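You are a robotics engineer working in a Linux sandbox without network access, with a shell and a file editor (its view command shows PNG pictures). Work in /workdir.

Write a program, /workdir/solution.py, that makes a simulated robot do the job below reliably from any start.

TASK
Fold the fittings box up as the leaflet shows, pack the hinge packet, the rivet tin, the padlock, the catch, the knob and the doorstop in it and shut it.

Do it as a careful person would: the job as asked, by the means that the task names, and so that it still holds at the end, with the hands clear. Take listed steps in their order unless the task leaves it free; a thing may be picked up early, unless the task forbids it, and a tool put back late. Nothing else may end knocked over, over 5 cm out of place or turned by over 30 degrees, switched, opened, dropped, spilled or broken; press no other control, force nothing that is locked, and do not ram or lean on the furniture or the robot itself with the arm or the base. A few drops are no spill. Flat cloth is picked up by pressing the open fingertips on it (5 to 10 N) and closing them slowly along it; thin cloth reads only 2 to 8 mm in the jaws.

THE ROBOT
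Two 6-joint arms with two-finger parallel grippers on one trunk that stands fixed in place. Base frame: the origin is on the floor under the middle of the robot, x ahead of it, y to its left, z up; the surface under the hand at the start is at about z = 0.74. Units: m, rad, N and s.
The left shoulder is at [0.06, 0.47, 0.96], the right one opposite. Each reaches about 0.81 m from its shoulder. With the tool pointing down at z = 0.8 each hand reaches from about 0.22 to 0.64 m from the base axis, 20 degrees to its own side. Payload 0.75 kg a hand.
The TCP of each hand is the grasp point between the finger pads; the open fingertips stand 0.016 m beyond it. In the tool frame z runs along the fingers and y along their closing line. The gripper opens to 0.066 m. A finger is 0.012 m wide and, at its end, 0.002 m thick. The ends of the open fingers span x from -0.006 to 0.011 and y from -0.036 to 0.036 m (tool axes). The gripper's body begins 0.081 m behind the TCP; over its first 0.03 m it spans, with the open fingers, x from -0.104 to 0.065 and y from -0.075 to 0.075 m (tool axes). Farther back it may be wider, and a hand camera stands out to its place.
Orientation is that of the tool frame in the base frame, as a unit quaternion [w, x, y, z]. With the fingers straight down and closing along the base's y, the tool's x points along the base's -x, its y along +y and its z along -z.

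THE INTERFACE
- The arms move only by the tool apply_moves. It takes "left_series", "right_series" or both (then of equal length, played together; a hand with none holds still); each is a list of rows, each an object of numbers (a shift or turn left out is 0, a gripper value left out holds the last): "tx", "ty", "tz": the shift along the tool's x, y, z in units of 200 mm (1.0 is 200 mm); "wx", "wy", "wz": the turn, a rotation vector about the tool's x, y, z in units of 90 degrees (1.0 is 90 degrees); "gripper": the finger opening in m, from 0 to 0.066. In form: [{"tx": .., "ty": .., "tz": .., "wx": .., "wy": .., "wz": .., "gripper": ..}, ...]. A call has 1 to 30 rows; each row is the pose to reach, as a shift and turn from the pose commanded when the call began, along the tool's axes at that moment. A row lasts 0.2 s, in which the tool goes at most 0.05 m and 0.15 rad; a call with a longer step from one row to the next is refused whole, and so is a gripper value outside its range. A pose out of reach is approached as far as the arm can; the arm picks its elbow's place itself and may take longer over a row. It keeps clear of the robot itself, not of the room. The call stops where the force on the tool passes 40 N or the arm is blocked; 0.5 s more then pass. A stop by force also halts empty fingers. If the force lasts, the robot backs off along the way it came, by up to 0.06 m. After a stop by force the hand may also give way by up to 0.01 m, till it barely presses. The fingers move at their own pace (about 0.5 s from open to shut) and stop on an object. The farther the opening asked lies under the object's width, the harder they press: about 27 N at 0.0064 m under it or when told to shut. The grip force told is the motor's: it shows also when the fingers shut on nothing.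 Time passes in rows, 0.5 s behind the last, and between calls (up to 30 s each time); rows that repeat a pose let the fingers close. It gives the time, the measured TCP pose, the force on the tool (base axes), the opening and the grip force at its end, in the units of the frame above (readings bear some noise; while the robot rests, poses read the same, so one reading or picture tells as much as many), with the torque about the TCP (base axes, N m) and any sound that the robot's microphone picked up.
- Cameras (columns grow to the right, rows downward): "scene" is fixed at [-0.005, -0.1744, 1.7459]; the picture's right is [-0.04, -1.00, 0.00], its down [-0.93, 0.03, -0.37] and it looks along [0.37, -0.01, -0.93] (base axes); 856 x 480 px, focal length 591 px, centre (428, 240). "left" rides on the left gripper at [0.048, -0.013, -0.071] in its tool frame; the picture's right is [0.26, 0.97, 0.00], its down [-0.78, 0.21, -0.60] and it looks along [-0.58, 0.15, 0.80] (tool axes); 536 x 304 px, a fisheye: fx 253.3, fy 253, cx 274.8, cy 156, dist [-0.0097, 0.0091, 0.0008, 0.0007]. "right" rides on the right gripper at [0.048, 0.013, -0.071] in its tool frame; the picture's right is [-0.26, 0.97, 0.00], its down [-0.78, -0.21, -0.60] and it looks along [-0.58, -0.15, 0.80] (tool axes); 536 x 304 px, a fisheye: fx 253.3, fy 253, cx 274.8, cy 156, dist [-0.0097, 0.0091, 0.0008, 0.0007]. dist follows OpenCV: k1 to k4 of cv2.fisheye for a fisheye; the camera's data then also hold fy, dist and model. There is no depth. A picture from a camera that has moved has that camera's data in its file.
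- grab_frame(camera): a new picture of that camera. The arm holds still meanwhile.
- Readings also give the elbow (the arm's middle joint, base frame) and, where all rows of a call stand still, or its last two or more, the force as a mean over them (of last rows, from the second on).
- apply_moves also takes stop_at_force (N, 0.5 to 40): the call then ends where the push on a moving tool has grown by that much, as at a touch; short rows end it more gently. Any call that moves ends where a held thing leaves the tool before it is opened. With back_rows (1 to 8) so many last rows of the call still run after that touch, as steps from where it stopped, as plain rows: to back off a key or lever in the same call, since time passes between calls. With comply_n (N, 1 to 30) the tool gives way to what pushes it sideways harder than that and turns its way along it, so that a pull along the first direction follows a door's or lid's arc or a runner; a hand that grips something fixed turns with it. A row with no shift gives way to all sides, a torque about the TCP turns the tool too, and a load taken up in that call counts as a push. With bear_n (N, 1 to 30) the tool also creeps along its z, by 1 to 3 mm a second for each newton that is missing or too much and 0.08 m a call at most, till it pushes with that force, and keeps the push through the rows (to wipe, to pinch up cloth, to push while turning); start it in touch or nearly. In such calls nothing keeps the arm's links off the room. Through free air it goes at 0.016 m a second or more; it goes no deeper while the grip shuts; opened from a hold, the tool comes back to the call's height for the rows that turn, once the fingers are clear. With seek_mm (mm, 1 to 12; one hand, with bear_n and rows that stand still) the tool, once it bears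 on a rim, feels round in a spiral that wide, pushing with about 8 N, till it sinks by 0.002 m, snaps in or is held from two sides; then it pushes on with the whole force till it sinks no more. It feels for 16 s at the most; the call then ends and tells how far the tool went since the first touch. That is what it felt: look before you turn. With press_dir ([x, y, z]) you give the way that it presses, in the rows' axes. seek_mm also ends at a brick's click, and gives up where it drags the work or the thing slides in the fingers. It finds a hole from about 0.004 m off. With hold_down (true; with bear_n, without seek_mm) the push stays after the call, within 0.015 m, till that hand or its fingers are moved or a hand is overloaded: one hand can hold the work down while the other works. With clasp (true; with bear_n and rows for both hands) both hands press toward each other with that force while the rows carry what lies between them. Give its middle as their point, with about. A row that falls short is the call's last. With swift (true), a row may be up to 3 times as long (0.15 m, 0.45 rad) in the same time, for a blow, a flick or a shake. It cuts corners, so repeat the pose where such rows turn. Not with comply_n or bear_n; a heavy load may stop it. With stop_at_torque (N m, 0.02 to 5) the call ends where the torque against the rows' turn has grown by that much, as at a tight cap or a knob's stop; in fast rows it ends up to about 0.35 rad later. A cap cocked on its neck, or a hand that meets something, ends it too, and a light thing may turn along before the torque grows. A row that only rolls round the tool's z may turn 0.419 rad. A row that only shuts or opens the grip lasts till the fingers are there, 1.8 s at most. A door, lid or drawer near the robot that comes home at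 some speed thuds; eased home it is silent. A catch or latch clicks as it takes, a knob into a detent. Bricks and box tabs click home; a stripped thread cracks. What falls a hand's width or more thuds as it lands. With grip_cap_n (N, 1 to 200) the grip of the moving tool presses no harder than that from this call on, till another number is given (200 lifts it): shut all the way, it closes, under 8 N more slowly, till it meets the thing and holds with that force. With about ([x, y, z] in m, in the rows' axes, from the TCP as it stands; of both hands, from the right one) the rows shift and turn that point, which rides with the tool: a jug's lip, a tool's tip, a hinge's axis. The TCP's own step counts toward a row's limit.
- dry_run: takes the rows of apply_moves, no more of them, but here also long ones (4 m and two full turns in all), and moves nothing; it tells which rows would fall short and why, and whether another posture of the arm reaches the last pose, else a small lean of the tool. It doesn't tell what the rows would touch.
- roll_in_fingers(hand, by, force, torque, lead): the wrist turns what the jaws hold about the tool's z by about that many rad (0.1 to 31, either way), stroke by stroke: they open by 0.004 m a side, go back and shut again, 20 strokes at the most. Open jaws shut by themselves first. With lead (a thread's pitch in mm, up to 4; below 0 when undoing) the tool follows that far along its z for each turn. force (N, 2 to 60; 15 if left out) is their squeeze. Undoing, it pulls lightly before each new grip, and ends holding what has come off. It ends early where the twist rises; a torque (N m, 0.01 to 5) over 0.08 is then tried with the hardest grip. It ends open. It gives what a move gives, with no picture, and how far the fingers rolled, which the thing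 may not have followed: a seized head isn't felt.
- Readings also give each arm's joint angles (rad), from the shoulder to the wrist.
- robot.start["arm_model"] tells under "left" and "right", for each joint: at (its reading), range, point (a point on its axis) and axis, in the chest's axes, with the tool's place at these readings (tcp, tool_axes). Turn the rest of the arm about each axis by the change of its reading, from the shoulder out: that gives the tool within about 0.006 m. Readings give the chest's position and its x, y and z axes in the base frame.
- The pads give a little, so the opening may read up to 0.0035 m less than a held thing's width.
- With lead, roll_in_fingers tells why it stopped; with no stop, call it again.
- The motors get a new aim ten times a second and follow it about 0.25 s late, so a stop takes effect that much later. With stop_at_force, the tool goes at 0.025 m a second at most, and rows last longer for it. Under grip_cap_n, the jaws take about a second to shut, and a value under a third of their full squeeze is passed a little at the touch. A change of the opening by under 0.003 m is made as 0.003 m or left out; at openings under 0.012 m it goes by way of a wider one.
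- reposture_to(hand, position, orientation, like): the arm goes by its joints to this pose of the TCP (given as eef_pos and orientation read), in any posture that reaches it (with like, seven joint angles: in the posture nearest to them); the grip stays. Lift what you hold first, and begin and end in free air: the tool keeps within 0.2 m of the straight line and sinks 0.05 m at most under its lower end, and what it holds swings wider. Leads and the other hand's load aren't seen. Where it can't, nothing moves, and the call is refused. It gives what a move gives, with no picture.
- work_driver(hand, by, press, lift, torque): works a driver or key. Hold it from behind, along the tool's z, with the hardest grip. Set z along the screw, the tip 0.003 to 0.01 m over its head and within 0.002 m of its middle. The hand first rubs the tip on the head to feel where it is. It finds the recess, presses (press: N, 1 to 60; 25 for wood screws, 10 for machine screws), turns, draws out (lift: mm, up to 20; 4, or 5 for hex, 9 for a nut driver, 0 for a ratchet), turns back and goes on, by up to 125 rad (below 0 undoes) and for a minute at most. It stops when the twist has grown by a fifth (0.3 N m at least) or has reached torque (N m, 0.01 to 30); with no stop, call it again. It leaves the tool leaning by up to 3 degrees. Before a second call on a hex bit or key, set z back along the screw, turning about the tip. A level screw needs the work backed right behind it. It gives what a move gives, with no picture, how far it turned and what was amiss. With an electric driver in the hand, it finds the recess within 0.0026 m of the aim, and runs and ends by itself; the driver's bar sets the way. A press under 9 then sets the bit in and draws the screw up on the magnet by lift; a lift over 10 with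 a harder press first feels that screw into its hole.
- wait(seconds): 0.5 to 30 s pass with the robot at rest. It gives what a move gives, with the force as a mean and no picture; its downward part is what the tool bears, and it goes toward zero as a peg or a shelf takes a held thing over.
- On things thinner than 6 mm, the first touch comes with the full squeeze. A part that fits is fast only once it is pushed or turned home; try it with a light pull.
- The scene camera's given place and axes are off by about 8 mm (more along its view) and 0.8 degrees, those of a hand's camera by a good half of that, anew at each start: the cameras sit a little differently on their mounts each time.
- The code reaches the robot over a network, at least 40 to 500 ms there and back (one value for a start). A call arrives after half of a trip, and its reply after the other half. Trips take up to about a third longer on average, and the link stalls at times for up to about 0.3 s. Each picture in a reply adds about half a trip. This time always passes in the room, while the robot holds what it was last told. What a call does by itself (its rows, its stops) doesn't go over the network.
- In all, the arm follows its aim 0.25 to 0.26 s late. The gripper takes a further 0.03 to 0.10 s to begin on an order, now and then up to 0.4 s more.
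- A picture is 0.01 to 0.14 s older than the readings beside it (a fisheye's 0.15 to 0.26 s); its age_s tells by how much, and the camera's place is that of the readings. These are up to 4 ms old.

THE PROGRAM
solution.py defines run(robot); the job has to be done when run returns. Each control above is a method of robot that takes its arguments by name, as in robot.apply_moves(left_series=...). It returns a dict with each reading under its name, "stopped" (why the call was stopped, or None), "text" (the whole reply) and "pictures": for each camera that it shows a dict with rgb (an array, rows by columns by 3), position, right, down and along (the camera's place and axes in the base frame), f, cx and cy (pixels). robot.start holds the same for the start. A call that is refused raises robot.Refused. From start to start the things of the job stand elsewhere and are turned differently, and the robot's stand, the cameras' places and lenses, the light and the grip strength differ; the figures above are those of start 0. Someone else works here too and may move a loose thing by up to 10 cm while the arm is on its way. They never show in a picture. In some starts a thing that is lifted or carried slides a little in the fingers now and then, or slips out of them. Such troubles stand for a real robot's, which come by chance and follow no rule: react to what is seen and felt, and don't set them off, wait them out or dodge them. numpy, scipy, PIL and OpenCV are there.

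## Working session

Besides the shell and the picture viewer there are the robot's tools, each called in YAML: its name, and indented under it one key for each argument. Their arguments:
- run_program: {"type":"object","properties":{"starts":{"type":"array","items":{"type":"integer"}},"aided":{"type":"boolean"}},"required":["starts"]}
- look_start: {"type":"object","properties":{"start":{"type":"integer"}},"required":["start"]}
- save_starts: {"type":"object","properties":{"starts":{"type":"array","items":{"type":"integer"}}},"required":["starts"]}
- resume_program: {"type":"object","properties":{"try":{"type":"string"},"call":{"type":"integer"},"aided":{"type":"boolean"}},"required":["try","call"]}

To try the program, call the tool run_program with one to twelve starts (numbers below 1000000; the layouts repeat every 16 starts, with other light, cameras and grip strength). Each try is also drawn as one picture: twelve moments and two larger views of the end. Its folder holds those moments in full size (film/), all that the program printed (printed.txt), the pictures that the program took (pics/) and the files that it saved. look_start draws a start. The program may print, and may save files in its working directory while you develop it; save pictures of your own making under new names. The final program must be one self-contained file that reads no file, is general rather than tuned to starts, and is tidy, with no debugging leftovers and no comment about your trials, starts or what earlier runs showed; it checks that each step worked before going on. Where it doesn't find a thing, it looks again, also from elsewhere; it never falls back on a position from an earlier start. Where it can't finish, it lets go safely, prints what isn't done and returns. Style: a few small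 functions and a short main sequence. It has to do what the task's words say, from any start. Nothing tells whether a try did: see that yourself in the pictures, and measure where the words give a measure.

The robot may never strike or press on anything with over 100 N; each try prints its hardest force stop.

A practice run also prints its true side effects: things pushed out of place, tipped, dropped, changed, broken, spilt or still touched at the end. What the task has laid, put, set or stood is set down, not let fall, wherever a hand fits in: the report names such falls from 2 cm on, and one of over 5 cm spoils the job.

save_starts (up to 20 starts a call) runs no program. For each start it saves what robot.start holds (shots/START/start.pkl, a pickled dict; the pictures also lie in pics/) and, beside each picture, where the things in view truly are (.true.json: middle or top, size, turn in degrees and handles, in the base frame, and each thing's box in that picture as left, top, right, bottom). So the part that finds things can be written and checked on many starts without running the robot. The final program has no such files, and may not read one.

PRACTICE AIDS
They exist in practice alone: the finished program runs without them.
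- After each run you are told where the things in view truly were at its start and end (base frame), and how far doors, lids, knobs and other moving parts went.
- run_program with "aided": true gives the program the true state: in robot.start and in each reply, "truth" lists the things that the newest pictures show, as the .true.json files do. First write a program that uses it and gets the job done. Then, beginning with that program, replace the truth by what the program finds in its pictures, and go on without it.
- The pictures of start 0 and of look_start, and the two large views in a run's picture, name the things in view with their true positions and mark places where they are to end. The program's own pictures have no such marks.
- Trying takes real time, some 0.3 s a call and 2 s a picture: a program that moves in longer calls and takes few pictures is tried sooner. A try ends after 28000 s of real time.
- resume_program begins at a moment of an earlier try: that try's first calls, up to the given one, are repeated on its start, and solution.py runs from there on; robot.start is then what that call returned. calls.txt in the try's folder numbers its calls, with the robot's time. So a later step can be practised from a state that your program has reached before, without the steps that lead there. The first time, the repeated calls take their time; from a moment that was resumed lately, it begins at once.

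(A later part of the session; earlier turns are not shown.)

```bash
cd /workdir && ls && ls dev && cat dev/job.py && cat solution.py
```

```text
dev
pics
runs
shots
solution.py
start0
tmp
__pycache__
an10.py
an10b.py
an10c.py
cal.pkl
ctl.py
fric.py
job.py
kin.py
mos.py
p.sh
reach.py
rect.py
stiff.py
tops.py
vis.py
zoom.py
from ctl import *
from vis import *
Z=A(0,0,1); OPEN=0.066
OTHER={'left':'right','right':'left'}
def see(b,*cams):
    for c in cams: b.pic(c)
    t=b.truth['fittings box']; c=np.array(t['centre']); c[2]=0.74; b.frame=c,Rz(t['yaw']-180)
    b.ang={n:b.truth[k]['now'] for n,k in TRUE.items() if k in b.truth}
def st(b,tag,*names):
    t=b.truth['fittings box']; c,B=b.frame
    print(f"{tag!s:9s} t{b.last['time_s']:.0f} box {t['centre'][0]*1000:.0f},{t['centre'][1]*1000:.0f},{t['centre'][2]*1000-741:.0f},{t['yaw']:.0f}/{t['tilt']}",' '.join(f"{n}={b.truth[TRUE[n]]['now']:.0f}" for n in names if TRUE[n] in b.truth),
          *[f"{h[0]}{np.round(1000*B.T@(a.tip-c)).astype(int)} e{np.round(1000*B.T@(a.tip-a.aim[0])).astype(int)} F{np.round(B.T@a.F).astype(int)}" for h,a in b.arm.items()])
def G(b,p,R,w=OPEN,side=0,F=(0,0,0)):
    """goal in the box frame (mm)"""
    B=b.frame[1]; R=B@R
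    return (b.P(*p)-R@A(-0.0045*np.clip(R[2,0]*8,-1,1),side*w/2,0),R,w,B@np.array(F,float))
def raised(g,z): return (g[0]+Z*z,g[1],g[2])
def rise(b,*hands,z=0.84):
    b.move({h:[(A(*b.arm[h].aim[0][:2],max(z,b.arm[h].aim[0][2])),b.arm[h].aim[1])] for h in hands})
def over(b,z=0.84,**goals):
    for h,g in goals.items():
        a=b.arm[h]; o=balls(b.arm[OTHER[h]],b.arm[OTHER[h]].q); end=(A(*g[0][:2],max(g[0][2],z)),g[1],g[2]); start=(A(*a.aim[0][:2],max(a.aim[0][2],z)),a.aim[1]); best=[]
        for out in(0,0.05,0.1,0.15,0.2):
            d=A(0,out*(1 if h=='left' else -1),0); way=[start]+([(start[0]+d,start[1]),(end[0]+d,end[1])] if out else [])+[end]
            Q=[a.kin.ik(w[0]-w[1]@TIP,w[1])[0] for w in way]
            c=min(gap(balls(a,p+(q-p)*t),o) for p,q in zip(Q,Q[1:]) for t in np.linspace(0,1,9))
            best.append((min(c,0.02)-out/100,way))
        way=max(best,key=lambda t:t[0])[1]; a.bias=np.zeros(6)
        if a.aim[0][2]<z-0.005: b.move({h:way[:1]})
        for w in way[1:]: b.movej({h:w})
def park(b,*hands): over(b,**{h:PARK[h]+(OPEN,) for h in hands})
def hold(b,h,p,R,N=17,w=OPEN):
    g=G(b,(*p,3),R,w); over(b,**{h:g}); b.move({h:[raised(g,0.005)]})
    g=G(b,(*p,3),R,w,F=(0,0,-N)); b.move({h:[g[:3],g]},step=0.003); return g
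def drag(b,h,p,R,x,y,yaw=180,N=10):
    g=hold(b,h,p,R,N); see(b,h); a=b.arm[h]; c,B=b.frame; T=Rz(yaw-180)@B.T; tip=A(x,y,0.74)+T@(a.tip-c); tip[2]=a.aim[0][2]; R=T@a.R; d=tip-a.tip
    f=0.37*(N+4)*d/np.linalg.norm(d); b.frame=A(x,y,0.74),Rz(yaw-180)
    b.move({h:[(a.aim[0],a.aim[1],OPEN,g[3]+f),(tip,R,OPEN,g[3]+f)]},step=0.012,turn=0.05)
    for i in range(3):
        e=(tip-a.tip)*A(1,1,0)
        if np.linalg.norm(e)<0.003: break
        b.move({h:[(a.aim[0]+e,R,OPEN,g[3]+f)]})
    st(b,'dragged'); b.move({h:[(tip,R,OPEN,g[3]),(tip,R),(tip+Z*0.02,R)]})
def spring(L,th,r): return 1.08*L*np.radians(max(min(th,21),0.45*th))/r
def ramp(x,a,b): return float(np.clip((x-a)/(b-a),0,1))
class Hinge:
    def __init__(s,name,p,e,r,L,az,lean=30):
        s.name=name; s.p=A(*p,1.5); s.e=A(*e,0); s.r=r; s.L=L; s.R0=tool(az,lean); s.side=np.sign(s.R0[:,1]@s.e)
    def R(s,phi): return rv(np.cross(Z,s.e)*np.radians(phi))@s.R0
    def axes(s,th):
        c,n=np.cos(np.radians(th)),np.sin(np.radians(th)); return s.e*c+Z*n,Z*c-s.e*n
    def at(s,b,th,dr=0,f=0,t=0,d=0,n=1.5):
        phi=7+18*ramp(th,50,100); rad,nor=s.axes(th); p=s.p+rad*(s.r+dr)-nor*n-d*s.axes(max(th,94-phi))[0]; p[2]=max(p[2],0)
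        return G(b,p,s.R(phi),OPEN-0.036*ramp(th,95,135),s.side,nor*t-rad*f)
def pry(b,H,h,g,f=10,top=40):
    o=OTHER[h]; B=b.frame[1]
    def counter(f): return g[:3]+(g[3]+B@H.e*0.5*f,)
    th=b.ang[H.name]; a=H.at(b,0,dr=5); over(b,**{h:a}); b.move({h:[raised(a,0.003)]}); b.settle([h]); see(b,h)
    b.move({h:[H.at(b,0,dr=4,t=-3,n=3)]},step=0.002)
    b.move({h:[H.at(b,0,f=f,t=-2)],o:[counter(f)]},step=0.002); st(b,'in',H.name)
    T=(top/2,top); b.move({h:[H.at(b,th,f=f,t=spring(H.L,th,H.r)+f/5,n=1) for th in T],o:[counter(f*np.cos(np.radians(th))) for th in T]},step=0.03,hold=5); st(b,'pried',H.name)
    b.move({h:[H.at(b,top),H.at(b,top,dr=15)],o:[g]}); see(b,h); st(b,'set',H.name)
def bend(b,H,h,end,dwell=6,d=14,show=()):
    th=b.ang[H.name]; b.move({h:[H.at(b,max(th,30),dr=15),H.at(b,th,dr=6,d=d)]},step=0.015); b.settle([h],tol=0.002)
    T=np.linspace(th,end,int((end-th)/10)+2)
    b.move({h:[H.at(b,t,f=150/H.r*ramp(t,80,40),t=spring(H.L,t,H.r-d),d=d) for t in T]},step=0.015); st(b,'bent',H.name,*show); b.settle([h],tol=0.002); b.wait(dwell); st(b,'bent',H.name,*show)
    b.arm[h].bias=np.zeros(6); b.move({h:[H.at(b,t,d=d) for t in np.linspace(end,0.6*end-15,8)]}); rise(b,h,z=0.79+H.r/1000); see(b,h); st(b,'rest',H.name,*show)
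def crease(b,H,h,g,end,f=10,**kw):
    for i in range(4):
        if b.ang[H.name]<9: pry(b,H,h,g,f)
    bend(b,H,h,end,**kw)
def roll_over(b):
    H=Hinge('front',(0,74.1),(0,1),105.9,195,0,10); names=('front','top','inner','near','far','near_fear','far_fear')
    def at(f,rho,push=0,back=0):
        p,n=on(b,'inner',0,131.9+36,-1.5-back,front=f,top=rho/2,inner=rho/2); phi=20*ramp(rho,160,110)
        w=OPEN if rho<50 else min(OPEN,(77+12*ramp(rho,100,60)-p[1])/np.cos(np.radians(phi))/1000)
        return G(b,p,H.R(phi),w,-H.side,n*push)
    f,rho=b.ang['front'],b.ang['top']+b.ang['inner']
    g=at(f,rho,back=20); b.movej({'left':raised(g,0.05)}); b.move({'left':[g]})
    b.move({'left':[at(f+(90-f)*t,rho+(40-rho)*t,2) for t in np.linspace(0,1,5)]},step=0.015); st(b,40,*names)
    for T in((55,70),(80,90),(105,120),(135,150),(165,180)):
        b.move({'left':[at(90,t,3) for t in T]},step=0.01); b.pic('right'); st(b,T[-1],*names)
    a=b.L; b.move({'left':[a.aim+(0,)]},hold=5); st(b,'pinched',*names); print(a.width)
    b.move({'left':[a.aim+(0.03,)]},hold=3); rise(b,'left'); see(b,'left','right'); st(b,'rest',*names)
def on(b,panel,u,v,z,**ang):
    R,t=frames({**b.ang,**ang}); k=NAMES.index(panel); return R[k]@A(u,v,z)+t[k]*1000+Z*1.5,R[k][:,2]
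def ear_goal(b,name,e,w=0.012,f=0,up=0,gap=1.5):
    su=1 if name.startswith('far') else -1; sv=1 if 'fear' in name else -1; k=NAMES.index(name)
    p,n=on(b,name,su*(96.4+22+up),sv*(70.7+49),-gap,**{name:e}); E=frames({**b.ang,name:e})[0][k]
    z=-su*E[:,0]
    if su>0: out=A(0.7,-0.7*sv,0); z=z+0.22*(out@E[:,1])*E[:,1]+0.18*max(out@n,0)*n; z/=np.linalg.norm(z)
    x=sv*E[:,1]; x=x-z*(x@z); x/=np.linalg.norm(x)
    return b.P(*(p+n*w*500)),b.frame[1]@np.c_[x,np.cross(z,x),z],w,b.frame[1]@n*f
def ear(b,name,h,end=138):
    at=lambda *a,**k:ear_goal(b,name,*a,**k)
    e=b.ang[name]; over(b,**{h:at(e,0.03,up=60,gap=15)}); b.move({h:[at(e,0.03,up=40,gap=15)]}); b.settle([h],tol=0.002); see(b,h)
    b.move({h:[at(e,0.03,gap=15),at(e,0.012,gap=5)]})
    b.move({h:[at(t,f=spring(60,t,48)) for t in np.linspace(e,end,19)]},step=0.015,turn=0.14)
    b.settle([h],tol=0.002); b.wait(6); st(b,'ear',name,name.split('_')[0])
    b.move({h:[at(t) for t in np.linspace(end,0.6*end,6)]+[at(0.6*end,0.024,gap=12)]},turn=0.14); rise(b,h); see(b,h); st(b,'rest',name,name.split('_')[0])
SIDES=[Hinge('far',(96.4,15),(1,0),51.4,141,-90,30),Hinge('near',(-96.4,15),(-1,0),51.4,141,-90,12)]
WINGS=[Hinge('far_wing',(92.3,-205),(1,0),43.2,126,90,30),Hinge('near_wing',(-92.3,-205),(-1,0),43.2,126,90,12)]
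FRONT=Hinge('front',(0,74.1),(0,1),105.9,195,0,8)
FLAP=Hinge('flap',(0,-263.3),(0,-1),42.8,175,0,8)
BACK=Hinge('back',(0,-74.1),(0,-1),190.7,193,0,8)
HR=tool(90,35); HL=tool(-90,35)
import sys; sys.path.insert(0,'/workdir/dev')
from job import *
def run(robot):
    b=Bot(robot); b.__dict__.update(b.restore('031','sides')); g=b.g
    b.move({'right':[g[:3]]}); g=hold(b,'right',(0,-55),HR); see(b,'right')
    for n in('near_fear','far_fear'): ear(b,n,'left',130)
    for H in SIDES:
        b.ang[H.name]=60; over(b,left=H.at(b,60,dr=15)); bend(b,H,'left',96,dwell=1)
    b.ckpt('ears',frame=b.frame,ang=b.ang,g=g)
    crease(b,FRONT,'left',g,97,f=6,show=('top','inner','near','far','near_fear','far_fear'))
    b.ckpt('front',frame=b.frame,ang=b.ang,g=g)
    roll_over(b)
    b.ckpt('rolled',frame=b.frame,ang=b.ang,g=g)
    b.save()
```

```bash
cd /workdir && cat dev/kin.py dev/ctl.py dev/vis.py
```

```text
import numpy as np, json, time
from scipy.spatial.transform import Rotation as Rot
import cv2
np.set_printoptions(suppress=True,linewidth=200)
def q2R(q): return Rot.from_quat([q[1],q[2],q[3],q[0]]).as_matrix()
def R2q(R):
    q=Rot.from_matrix(R).as_quat(); return [float(q[3]),float(q[0]),float(q[1]),float(q[2])]
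def rv(v): return cv2.Rodrigues(np.asarray(v,float))[0]
def logR(R): return Rot.from_matrix(R).as_rotvec()
DOWN=np.diag([-1.,1,-1])
def Rx(a): return rv([np.radians(a),0,0])
def Ry(a): return rv([0,np.radians(a),0])
def Rz(a): return rv([0,0,np.radians(a)])
J=[0,1,3,4,5,6]
def tool(az,tilt,roll=0):
    """fingers lean by tilt toward azimuth az; roll about the fingers"""
    return Rz(az)@Ry(-tilt)@DOWN@Rz(roll)
UPPER,FORE,HAND,BEND=0.30594,0.3,0.1997,0.1974
LIM=np.array([[-3.054,3.054],[-1.815,1.221],[0.035,3.106],[-3.054,3.054],[-1.832,2.199],[-3.054,3.054]])
def rot(i,a):
    c,s=np.cos(a),np.sin(a); R=np.eye(3); j,k=(i+1)%3,(i+2)%3; R[j,j]=R[k,k]=c; R[k,j]=s; R[j,k]=-s; return R
CT=np.array([[0,0,1.],[0,1,0],[-1,0,0]])
class Kin:
    def __init__(s,name):
        s.M=np.diag([1,-1. if name=='left' else 1,1]); s.S=s.M@np.array([0.06,-0.47,0.96])
    def fk(s,q,full=False):
        Z=rot(2,q[0]); e=Z@rot(1,q[1]+BEND)[:,2]*UPPER; F=Z@rot(1,q[1]+q[2]-np.pi/2); w=e+F[:,0]*FORE
        F4=F@rot(0,q[3]); R=F4@rot(1,q[4])@rot(0,q[5])@CT; p=w+R[:,2]*HAND; M=s.M
        if not full: return s.S+M@p,M@R@M
        ax=np.array([[0,0,1],Z[:,1],Z[:,1],F[:,0],F4[:,1],R[:,2]]); pt=np.array([0*e,0*e,e,w,w,w])
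        Jm=np.vstack([M@np.cross(ax,p-pt).T,np.linalg.det(M)*M@ax.T])
        return s.S+M@p,M@R@M,Jm,s.S+pt@M
    def ik(s,p,R,near=None):
        R=s.M@R@s.M; w=s.M@(p-s.S)-R[:,2]*HAND; d=np.linalg.norm(w); err=max(0,d-(UPPER+FORE-0.002)); d-=err
        q1=np.arctan2(w[1],w[0]); a=np.arctan2(np.hypot(w[0],w[1]),w[2])-np.arccos((UPPER**2+d*d-FORE**2)/(2*UPPER*d))
        q2=a-BEND; q3=np.pi-np.arccos((UPPER**2+FORE**2-d*d)/(2*UPPER*FORE))+BEND
        L=(rot(2,q1)@rot(1,q2+q3-np.pi/2)).T@R@CT.T
        q=np.array([q1,q2,q3,np.arctan2(L[1,0],-L[2,0]),np.arccos(np.clip(L[0,0],-1,1)),np.arctan2(L[0,1],L[0,2])])
        if near is not None:
            alt=q*[1,1,1,1,-1,1]+[0,0,0,np.pi,0,np.pi]; best=[]
            for c in(q,alt):
                c=near+(c-near+np.pi)%(2*np.pi)-np.pi; best.append((np.abs(c-near).sum(),c))
            q=min(best,key=lambda t:t[0])[1]
        return q,err+max(0,(LIM[:,0]-q).max(),(q-LIM[:,1]).max())
from kin import *
import pickle
TIP=np.array([0.0035,0,0.0175])
FRIC=np.array([3,14,8,4,4,4])*1e-3
STIFF=np.array([73,230,250,15,37,12.])
def A(*v): return np.array(v,float)
BODY=np.array([(0,41,-15,14),(0,-41,-15,14),(0,45,-50,26),(0,-45,-50,26),(0,-55,-95,26),(0,-20,-95,28),(0,20,-95,28),(0,55,-95,26),(-78,0,-100,34),(-45,0,-105,28),(50,0,-80,24),(0,0,-135,38),(0,0,-170,35)])/1000
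def balls(a,q):
    p,R,_,P=a.kin.fk(q,True); c=BODY[:,:3].copy(); c[:4,1]-=np.sign(c[:4,1])*(0.033-a.width/2)
    return np.vstack([np.c_[c@R.T+p,BODY[:,3]],[np.r_[P[3]+(P[2]-P[3])*t,0.04] for t in(0,0.2,0.4,0.6)]])
def gap(a,b): return (np.linalg.norm(a[:,None,:3]-b[None,:,:3],axis=2)-a[:,None,3]-b[None,:,3]).min()
class Arm:
    def __init__(s,name,start):
        s.name=name; s.kin=Kin(name); s.off=np.zeros(6)
        s.read(start); s.cmd=(s.p.copy(),s.R.copy()); s.qd=s.q.copy(); s.qc=s.q.copy(); s.dir=np.zeros(6); s.bias=np.zeros(6); s.grip=s.width
        s.aim=(s.tip,s.R); s.push=np.zeros(3); s.load=np.zeros(6)
    def read(s,r):
        s.qr=np.array(r[s.name+'_joint angles'])[J]; s.pr=np.array(r[s.name+'_eef_pos']); s.Rr=q2R(r[s.name+'_orientation'])
        s.q=s.qr+s.off; s.p,s.R=s.kin.fk(s.q); s.p=s.p+s.pr-s.kin.fk(s.qr)[0]
        s.width=r[s.name+'_grip_width']; s.tip=s.p+s.R@TIP; s.F=np.array(r[s.name+'_wrist_force'])
    def sync(s):
        s.cmd=(s.pr.copy(),s.Rr.copy()); s.qd=s.q.copy(); s.aim=(s.tip,s.R); s.push=np.zeros(3); s.load=np.zeros(6)
    def sag(s,q):
        p,R,Jm,P=s.kin.fk(q,True)
        return -Jm[2]*A(0,0.034,0.021,0,0,0)
    def step(s,tip,R,F=None):
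        q,e=s.kin.ik(tip-R@TIP,R,s.qd)
        if e>1e-3: print('IK FAIL',s.name,np.round(tip,3),round(e,4),np.round(q,2))
        return s.stepq(q,F)
    def stepq(s,q,F=None):
        if F is not None: s.push=F
        p,R,Jm,_=s.kin.fk(q,True); load=Jm.T@np.r_[s.push,np.cross(R@TIP,s.push)]/STIFF
        s.dir=np.clip(s.dir+(q-s.qd+load-s.load)/0.003,-1,1); s.qd=q; s.load=load
        s.qc=q-s.off-s.sag(q)+FRIC*s.dir+s.bias+load
        return s.kin.fk(s.qc)
class Bot:
    def __init__(s,robot):
        s.r=robot; s.last=robot.start; s.log=[]; s.truth={}; s.n=-1
        s.arm={h:Arm(h,robot.start) for h in('left','right')}; s.L=s.arm['left']; s.R=s.arm['right']; s.take(robot.start,'start')
    def loadcal(s):
        CAL=pickle.load(open('/workdir/dev/cal.pkl','rb')); key=np.round(s.r.start['left_eef_pos'],4).tolist()
        import glob,os
        n=int(os.getcwd().split('start')[-1]) if 'start' in os.getcwd() else None
        for run in glob.glob('/workdir/runs/010_*'):
            if np.allclose(pickle.load(open(run+'/log.pkl','rb'))[1][0]['left']['p'],key,atol=3e-4): n=int(run.split('start')[-1])
        print('calibration of start',n)
        for h,a in s.arm.items():
            c=CAL[n,h]; a.off=c['off']; a.pc=c['pc']; a.Rc=c['Rc']; a.read(s.last); a.qd=a.q.copy(); a.aim=(a.tip,a.R)
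    def ckpt(s,name,**extra):
        pickle.dump((s.arm,s.n,s.truth,extra),open(f'ck_{name}.pkl','wb')); print(f'CKPT {name} call {s.n}')
    def restore(s,run,name):
        import glob
        s.arm,s.n,tr,extra=pickle.load(open(glob.glob(f'/workdir/runs/{run}*')[0]+f'/ck_{name}.pkl','rb')); s.L=s.arm['left']; s.R=s.arm['right']
        s.truth={**tr,**s.truth}; return extra
    def take(s,r,tag):
        s.n+=1
        if 'time_s' in r:
            s.last=r
            for a in s.arm.values(): a.read(r)
        for t in r.get('truth',[]): s.truth[t['name'].replace('fittings box ','')]=t
        s.log.append(dict(tag=tag,t=s.last['time_s'],truth=dict(s.truth),**{h:dict(q=a.q,qd=a.qd,qc=a.qc,dir=a.dir,p=a.p,R=a.R,F=a.F,M=s.last[h+'_moment'],w=a.width) for h,a in s.arm.items()}))
        for l in r['text'].split('\n'):
            if not l.startswith(('left_','right_','chest','time_s','left joints','right joints','taken')): print('   !!',l[:300])
        return r
    def rep(s,h,tip,R,like=None):
        a=s.arm[h]; tip=np.array(tip,float); R0=R; q,e=a.kin.ik(tip-R@TIP,R); p,R=a.kin.fk(q-a.off)
        if like is None: like=q-a.off
        kw={} if like is None else dict(like=[float(x) for x in np.insert(like,2,0)])
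        s.take(s.r.reposture_to(hand=h,position=list(map(float,p)),orientation=R2q(R),**kw),'rep')
        a.cmd=(p,R); a.qd=a.q.copy(); a.aim=(tip,R0); a.bias=np.zeros(6); a.dir=np.zeros(6)
    def move(s,paths,step=0.025,turn=0.11,hold=0,**kw):
        """paths: {hand:[(tip,R[,grip]),...]} of equal length"""
        n=max(len(p) for p in paths.values()); seq={h:[] for h in paths}
        for k in range(n):
            m=1; seg={}
            for h,path in paths.items():
                a=s.arm[h]; w=path[min(k,len(path)-1)]; p0,R0=a.aim
                seg[h]=(p0,R0,np.array(w[0],float)-p0,logR(R0.T@w[1]),a.push,np.array(w[3],float) if len(w)>3 else np.zeros(3))
                m=max(m,int(np.ceil(np.linalg.norm(seg[h][2])/step)),int(np.ceil(np.linalg.norm(seg[h][3])/turn)),int(np.ceil(np.linalg.norm(seg[h][5]-a.push)/6)))
                a.aim=(np.array(w[0],float),w[1])
                if len(w)>2: a.grip=w[2]
            for h,(p0,R0,d,w,F0,F1) in seg.items():
                for i in range(1,m+1): seq[h].append(s.arm[h].step(p0+d*i/m,R0@rv(w*i/m),F0+(F1-F0)*i/m)+(s.arm[h].grip,))
        for h in seq: seq[h]+=seq[h][-1:]*hold
        return s.play(seq,**kw)
    def movej(s,goals,hold=0):
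        Q={}; n=1
        for h,w in goals.items():
            a=s.arm[h]; q,e=a.kin.ik(np.array(w[0])-w[1]@TIP,w[1]); assert e<1e-2,(h,q,e)
            Q[h]=(a.qd,q-a.qd); a.aim=(np.array(w[0],float),w[1])
            if len(w)>2: a.grip=w[2]
            P=[a.kin.fk(a.qd+(q-a.qd)*t) for t in np.linspace(0,1,13)]
            n=max([n]+[int(np.ceil(12*max(np.linalg.norm(x[0]-y[0])/0.03,np.linalg.norm(logR(x[1].T@y[1]))/0.11))) for x,y in zip(P,P[1:])]+[int(np.abs(q-a.qd).max()/0.2)])
        return s.play({h:[s.arm[h].stepq(q0+d*min(1,i/n))+(s.arm[h].grip,) for i in range(1,n+1+hold)] for h,(q0,d) in Q.items()})
    def play(s,seq,tag='move',**kw):
        n=len(next(iter(seq.values())))
        Q={h:[a.kin.ik(p,R)[0]+a.off-a.load for p,R,_ in seq[h]] if h in seq else [a.q]*n for h,a in s.arm.items()}
        g=min(gap(balls(s.L,x),balls(s.R,y)) for x,y in zip(Q['left'],Q['right']))
        if g<-0.003: print('   near',round(g*1000),'call',s.n+1)
        for k in range(0,n,30):
            args={}
            for h,poses in seq.items():
                p0,R0=s.arm[h].cmd; rows=[]
                for p,R,g in poses[k:k+30]:
                    v=np.r_[R0.T@(p-p0)/0.2,logR(R0.T@R)/(np.pi/2),g]
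                    rows.append(dict(zip(('tx','ty','tz','wx','wy','wz','gripper'),map(float,v))))
                args[h+'_series']=rows; s.arm[h].cmd=(p,R)
            r=s.take(s.r.apply_moves(**args,**kw),tag)
            if 'now the measured one' in r['text']:
                for h in seq: s.arm[h].sync()
                if 'stop_at_force' in kw: return r
            if r['stopped'] or 'out of reach' in r['text']: s.save(); raise RuntimeError('stopped')
        return r
    def settle(s,hands,tol=0.001,n=3):
        for i in range(n):
            seq={}
            for h in hands:
                a=s.arm[h]; e=a.qd-a.q
                if np.linalg.norm(a.tip-a.aim[0])<tol: continue
                d=np.where(abs(e)>0.0015,np.sign(e),a.dir)
                a.bias=a.bias+np.where(abs(e)>0.0015,e*np.where(d*a.dir>0.5,1,0.5),0); a.dir=d
                seq[h]=[a.step(*a.aim)+(a.grip,)]
            if not seq: break
            s.play(seq,tag='settle')
    def touch(s,h,d=A(0,0,-1),far=0.02,dz=0.002):
        a=s.arm[h]; 
        for i in range(int(far/dz)):
            s.move({h:[(a.aim[0]+d*dz,a.aim[1])]},step=dz/2+1e-6)
            lag=(a.aim[0]-a.tip)@d
            if i==0: lag0=lag; F0=-a.F@d
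            if lag-lag0>0.0015 and -a.F@d-F0>5: return
    def pic(s,c):
        r=s.take(s.r.grab_frame(camera=c),'pic'); s.log[-1]['cam']=c; return r['pictures'][c]
    def wait(s,t=0.5): return s.take(s.r.wait(seconds=t),'wait')
    def save(s): pickle.dump((s.r.start['arm_model'],s.log),open('log.pkl','wb'))
    def look(s):
        b=s.truth['fittings box']; c=np.array(b['centre']); c[2]=0.74
        s.frame=c,Rz(b['yaw']-180)
    def boxframe(s): return s.frame
    def show(s,tag,names=(),hands=('left','right')):
        c,B=s.boxframe(); b=s.truth['fittings box']
        o=f"{tag:10s} t={s.last['time_s']:.0f} box {b['centre'][0]*1000:.0f},{b['centre'][1]*1000:.0f},{b['centre'][2]*1000-741:.0f} {b['yaw']:.0f}/{b['tilt']} |"
        for h in hands:
            a=s.arm[h]; o+=f" {h[0]} {np.round(1000*B.T@(a.tip-c)).astype(int)} e{np.round(1000*B.T@(a.tip-a.aim[0])).astype(int)}"
        print(o,' '.join(f"{''.join(w[0] for w in n.split())}={s.truth[n]['now']:.0f}" for n in names if n in s.truth))
    def P(s,u,v,z):
        c,B=s.boxframe(); return c+B@A(u,v,z)/1000
    def O(s,az,tilt,roll=0): return s.boxframe()[1]@tool(az,tilt,roll)
    def fing(s,pt,R,w,side=None):
        """pose that puts one finger's tip (the lower one if side is None) at pt"""
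        if side is None: side=-np.sign(R[2,1])
        return (pt-R[:,1]*side*(w/2+0.0005),R,w)
    def fpos(s,h,side=None):
        a=s.arm[h]; c,B=s.boxframe()
        if side is None: side=-np.sign(a.R[2,1])
        return np.round(1000*B.T@(a.tip+a.R[:,1]*side*(a.width/2+0.0005)-c),1)
    def shift(s,h,u,v,z,**kw):
        a=s.arm[h]; return s.move({h:[(a.aim[0]+s.boxframe()[1]@A(u,v,z)/1000,a.aim[1])]},**kw)
PARK={'left':(A(0.33,0.42,0.98),tool(-20,5)),'right':(A(0.33,-0.42,0.98),tool(20,5))}
def corner(R,w,side):
    """lowest corner of a finger's tip, from the middle of the tips"""
    return R@A(-0.0045*np.sign(R[2,0]),side*w/2,0)
def at(pt,R,w,side,F=(0,0,0)): return (pt-corner(R,w,side),R,w,np.array(F,float))
def cpos(b,h,side):
    a=b.arm[h]; c,B=b.boxframe(); return np.round(1000*B.T@(a.tip+corner(a.R,a.width,side)-c),1)
def tr(b,*names):
    t=b.truth['fittings box']
    return ' '.join(f"{''.join(w[0] for w in n.split())}={b.truth[n]['now']:.0f}" for n in names if n in b.truth)+f" box {t['centre'][0]*1000:.0f},{t['centre'][1]*1000:.0f},{t['yaw']:.0f}/{t['tilt']}"
from kin import *
def A(*v): return np.array(v,float)
TH=0.003
def mirror(half): return half+[(-u,v) for u,v in half[::-1]]
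def flip(poly,su,sv): 
    p=[(u*su,v*sv) for u,v in poly]; return p if su*sv>0 else p[::-1]
EAR=[(99.4,70.7),(145.9,70.7),(145.9,110),(136,129.7),(99.4,129.7)]
WING=[(92.3,-131),(92.3,-257),(135.5,-241),(135.5,-178),(121,-152.5),(112,-142.5),(101,-134)]
SIDE=[(96.4,-70.7),(147.8,-70.7),(147.8,70.7),(96.4,70.7)]
SLOT=[(35,65.2),(35,69.7),(71,69.7),(71,65.2)]
# name: parent, hinge point, hinge axis, outline (counter-clockwise)
PANELS={'base':(None,(0,0),(1,0),mirror([(96.4,-74.1),(96.4,74.1)])),
 'front':('base',(0,74.1),(1,0),mirror([(97.7,74.1),(97.7,125.2)])),
 'top':('front',(0,125.2),(1,0),mirror([(93.7,125.2),(93.7,131.9)])),
 'inner':('top',(0,131.9),(1,0),mirror([(93.7,131.9),(90.8,180),(71,180),(69,183),(38,183),(36,180)])),
 'back':('base',(0,-74.1),(-1,0),mirror([(96.3,-125),(96.3,-74.1)])),
 'lid':('back',(0,-125),(-1,0),mirror([(92.3,-263.3),(92.3,-125)])),
 'flap':('lid',(0,-263.3),(-1,0),mirror([(75.7,-306.1),(87.7,-263.3)]))}
for s,n in((1,'far'),(-1,'near')):
    PANELS[n]=('base',(96.4*s,0),(0,-s),flip(SIDE,s,1))
    PANELS[n+'_fear']=(n,(0,70.7),(1,0),flip(EAR,s,1))
    PANELS[n+'_bear']=(n,(0,-70.7),(-1,0),flip(EAR,s,-1))
    PANELS[n+'_wing']=('lid',(92.3*s,0),(0,-s),flip(WING,s,1))
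NAMES=list(PANELS)
TRUE={'front':'front wall','top':'wall top','inner':'inner wall','back':'back wall','lid':'lid','flap':'lid flap','far':'left side','near':'right side','far_fear':'left front ear','near_fear':'right front ear','far_bear':'left back ear','near_bear':'right back ear','far_wing':'left lid wing','near_wing':'right lid wing'}
def inside(poly,pts):
    x,y=pts[:,0,None],pts[:,1,None]; a=poly; b=np.roll(poly,-1,0)
    with np.errstate(divide='ignore',invalid='ignore'):
        return (((a[:,1]>y)!=(b[:,1]>y))&(x<a[:,0]+(y-a[:,1])*(b[:,0]-a[:,0])/(b[:,1]-a[:,1]))).sum(1)%2==1
POLY={n:np.array(p[3],float)/1000 for n,p in PANELS.items()}
def cut_edges(gap=0.004):
    P=[];T=[];I=[];S=[]
    for i,n in enumerate(NAMES):
        loops=[POLY[n]]+([np.array(flip(SLOT,s,1))/1000 for s in(1,-1)] if n=='base' else [])
        for li,poly in enumerate(loops):
            for si,(a,b) in enumerate(zip(poly,np.roll(poly,-1,0))):
                L=np.linalg.norm(b-a); m=int(L/gap)
                if m<2: continue
                t=(b-a)/L; p=a+(b-a)*((np.arange(m)+0.5)/m)[:,None]
                out=p+A(t[1],-t[0])*0.0003
                free=~np.any([inside(POLY[k],out) for k in NAMES if k!=n],0)
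                P+=list(p[free]); T+=[t]*free.sum(); I+=[i]*free.sum(); S+=[(n,li,si)]*free.sum()
    return np.c_[P,np.zeros(len(P))],np.c_[T,np.zeros(len(P))],np.array(I),S
EP,ET,EI,ES=cut_edges()
def frames(ang):
    """each panel's place in the box frame (origin: middle of the base, half way through the card)"""
    F={}
    for n,(par,pt,ax,_) in PANELS.items():
        if par is None: F[n]=(np.eye(3),np.zeros(3)); continue
        R=rv(A(*ax,0)*np.radians(ang.get(n,0))); p=A(*pt,0)/1000; R0,t0=F[par]
        F[n]=(R0@R,t0+R0@(p-R@p))
    return np.array([F[n][0] for n in NAMES]),np.array([F[n][1] for n in NAMES])
class Cam:
    def __init__(s,pic):
        s.pic=pic; s.rgb=pic['rgb']; s.pos=np.array(pic['position'],float)
        u,_,v=np.linalg.svd(np.array([pic['right'],pic['down'],pic['along']],float).T); s.R=u@v
        s.f=A(pic['f'],pic.get('fy',pic['f'])); s.c=A(pic['cx'],pic['cy'])-0.5; s.k=pic.get('dist')
        g=s.rgb.astype(np.float32); s.log=cv2.GaussianBlur(np.log(g[...,0]*0.55+g[...,1]*0.45+12),(0,0),0.7)
        s.ok=np.ones(s.log.shape,np.uint8)
    def px(s,X):
        if s.k is None: return X[...,:2]/np.maximum(X[...,2:],1e-3)*s.f+s.c
        r=np.linalg.norm(X[...,:2],axis=-1,keepdims=True)+1e-12; t=np.arctan2(r,X[...,2:]); k=s.k; t2=t*t
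        return X[...,:2]/r*t*(1+t2*(k[0]+t2*(k[1]+t2*(k[2]+t2*k[3]))))*s.f+s.c
    def ray(s,uv):
        m=(np.asarray(uv,float)-s.c)/s.f
        if s.k is None: d=np.concatenate([m,np.ones_like(m[...,:1])],-1); return d/np.linalg.norm(d,axis=-1,keepdims=True)
        r=np.linalg.norm(m,axis=-1,keepdims=True)+1e-12; t=r.copy(); k=s.k
        for i in range(6): t2=t*t; t=r/(1+t2*(k[0]+t2*(k[1]+t2*(k[2]+t2*k[3]))))
        return np.concatenate([m/r*np.sin(t),np.cos(t)],-1)
    def sample(s,img,uv,mode=cv2.INTER_LINEAR):
        uv=uv.astype(np.float32)
        if uv.ndim==2: return cv2.remap(img,uv[None,:,0],uv[None,:,1],mode)[0]
        return cv2.remap(img,uv[...,0],uv[...,1],mode)
def visible(ang,eye):
    """the cut edges of the faces that the eye (box frame) sees"""
    R,t=frames(ang); e=np.einsum('kji,kj->ki',R,eye-t); side=np.sign(e[:,2])
    loc=EP+np.outer(side[EI],A(0,0,TH/2)); X=np.einsum('nij,nj->ni',R[EI],loc)+t[EI]
    see=np.abs(e[EI,2])>0.12*np.linalg.norm(X-eye,axis=1)
    for k,n in enumerate(NAMES):
        l=(X-t[k])@R[k]; h=side[k]*TH/2; across=(EI!=k)&((l[:,2]-h)*side[k]<-0.0005)&see
        if across.any():
            l=l[across]; hit=l+(e[k]-l)*((h-l[:,2])/(e[k,2]-l[:,2]))[:,None]
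            see[np.flatnonzero(across)[inside(POLY[n],hit)]]=False
    idx=np.flatnonzero(see); return idx,loc[idx]
def place(ang,idx,loc):
    R,t=frames(ang); return np.einsum('nij,nj->ni',R[EI[idx]],loc)+t[EI[idx]]
def profiles(cam,uv,nrm,reach,w=1.0):
    k=np.arange(-reach-2,reach+2.01,0.5); g=uv[:,None]+nrm[:,None]*k[None,:,None]; tan=nrm[:,None,::-1]*A(-1,1)
    v=sum(cam.sample(cam.log,g+tan*d) for d in(-1.2,0,1.2))/3; ok=cam.sample(cam.ok,g,cv2.INTER_NEAREST)>0
    s=(v[:,2:-6]+v[:,3:-5]-v[:,5:-3]-v[:,6:-2])/2
    return k[4:-4],np.where(ok[:,:-8]&ok[:,8:],s,0)
def peaks(k,s):
    a,b,c=s[:,:-2],s[:,1:-1],s[:,2:]
    pk=(b>=a)&(b>c)&(b>0.035)&(a!=0)&(c!=0)
    off=k[1:-1]+0.25*(a-c)/np.minimum(a-2*b+c,-1e-6)
    return np.where(pk,off,0),np.where(pk,np.minimum(b,0.2)/0.2,0)
def anneal(model,x,sig,cam_of,scales):
    """model(x)-> (project(x)->uv, normals); fits x to edges"""
def fit_cam(cam,R,p,ang,scales=(24,16,10,6,4,2.5,1.5,1),prior=(0.02,0.1),free=()):
    """R,p: camera's axes and place in the box frame"""
    R0,p0=R,p; x=np.zeros(6+len(free)); sig=np.r_[[prior[0]]*3,[prior[1]]*3,[15]*len(free)]
    def state(x): return R0@rv(x[3:6]),p0+x[:3],{**ang,**{n:ang.get(n,0)+d for n,d in zip(free,x[6:])}}
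    def proj(x,idx,loc):
        R,p,a=state(x); return cam.px((place(a,idx,loc)-p)@R)
    for sc in scales:
        R,p,a=state(x); idx,loc=visible(a,p); uv=proj(x,idx,loc)
        keep=cam.sample(cam.ok,uv,cv2.INTER_NEAREST)>0; idx,loc,uv=idx[keep],loc[keep],uv[keep]
        d=proj(x,idx,loc+ET[idx]*1e-4)-uv; nrm=d[:,::-1]*A(1,-1); nrm/=np.linalg.norm(nrm,axis=1,keepdims=True)
        out=proj(x,idx,loc+ET[idx][:,[1,0,2]]*A(1,-1,0)*1e-4)-uv; nrm*=np.sign((out*nrm).sum(1))[:,None]
        dens=np.minimum(np.linalg.norm(d,axis=1)*40/3,1)
        Jm=np.stack([((proj(x+np.eye(len(x))[j]*sig[j]*1e-3,idx,loc)-uv)*nrm).sum(1)*1e3 for j in range(len(x))],1)
        off,st=peaks(*profiles(cam,uv,nrm,int(2*sc+2))); dx=np.zeros(len(x))
        for it in range(5):
            r=off-(Jm@dx)[:,None]; w=st**2*np.exp(-0.5*(r/sc)**2); W=w.sum(1); m=(w*off).sum(1)/(W+1e-9)
            wt=W/(W+0.25)*dens/(sc**2*2)
            H=Jm.T@(Jm*wt[:,None])+np.eye(len(x)); dx=np.linalg.solve(H,Jm.T@(wt*m)-x/sig)
        x=x+dx*sig
    res=m-Jm@dx; good=W>0.2
    return state(x)+(dict(idx=idx,loc=loc,uv=uv,nrm=nrm,res=res,good=good,sd=np.sqrt(np.diag(np.linalg.inv(H)))*sig,scale=np.abs((out*nrm).sum(1))/1e-4),)
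def loadpic(f):
    d=json.load(open(f[:-3]+'json')); d['rgb']=cv2.imread(f)[...,::-1].copy(); return d
def dark_mask(cam):
    g=cv2.GaussianBlur(cam.rgb.astype(np.float32),(0,0),1.5); top=np.percentile(g[...,0],85)
    m=(g[...,0]<0.28*top).astype(np.uint8); m=cv2.morphologyEx(m,cv2.MORPH_OPEN,np.ones((9,9),np.uint8))
    cam.ok=1-cv2.dilate(m,np.ones((7,7),np.uint8))
def draw(cam,info,k=2):
    im=cv2.resize(cam.rgb[...,::-1],None,fx=k,fy=k,interpolation=cv2.INTER_CUBIC).copy()
    for p,g in zip(info['uv'],info['good']): cv2.circle(im,tuple(((p+0.5)*k-0.5).round().astype(int).tolist()),1,(0,255,0) if g else(0,0,255),-1)
    return im
```

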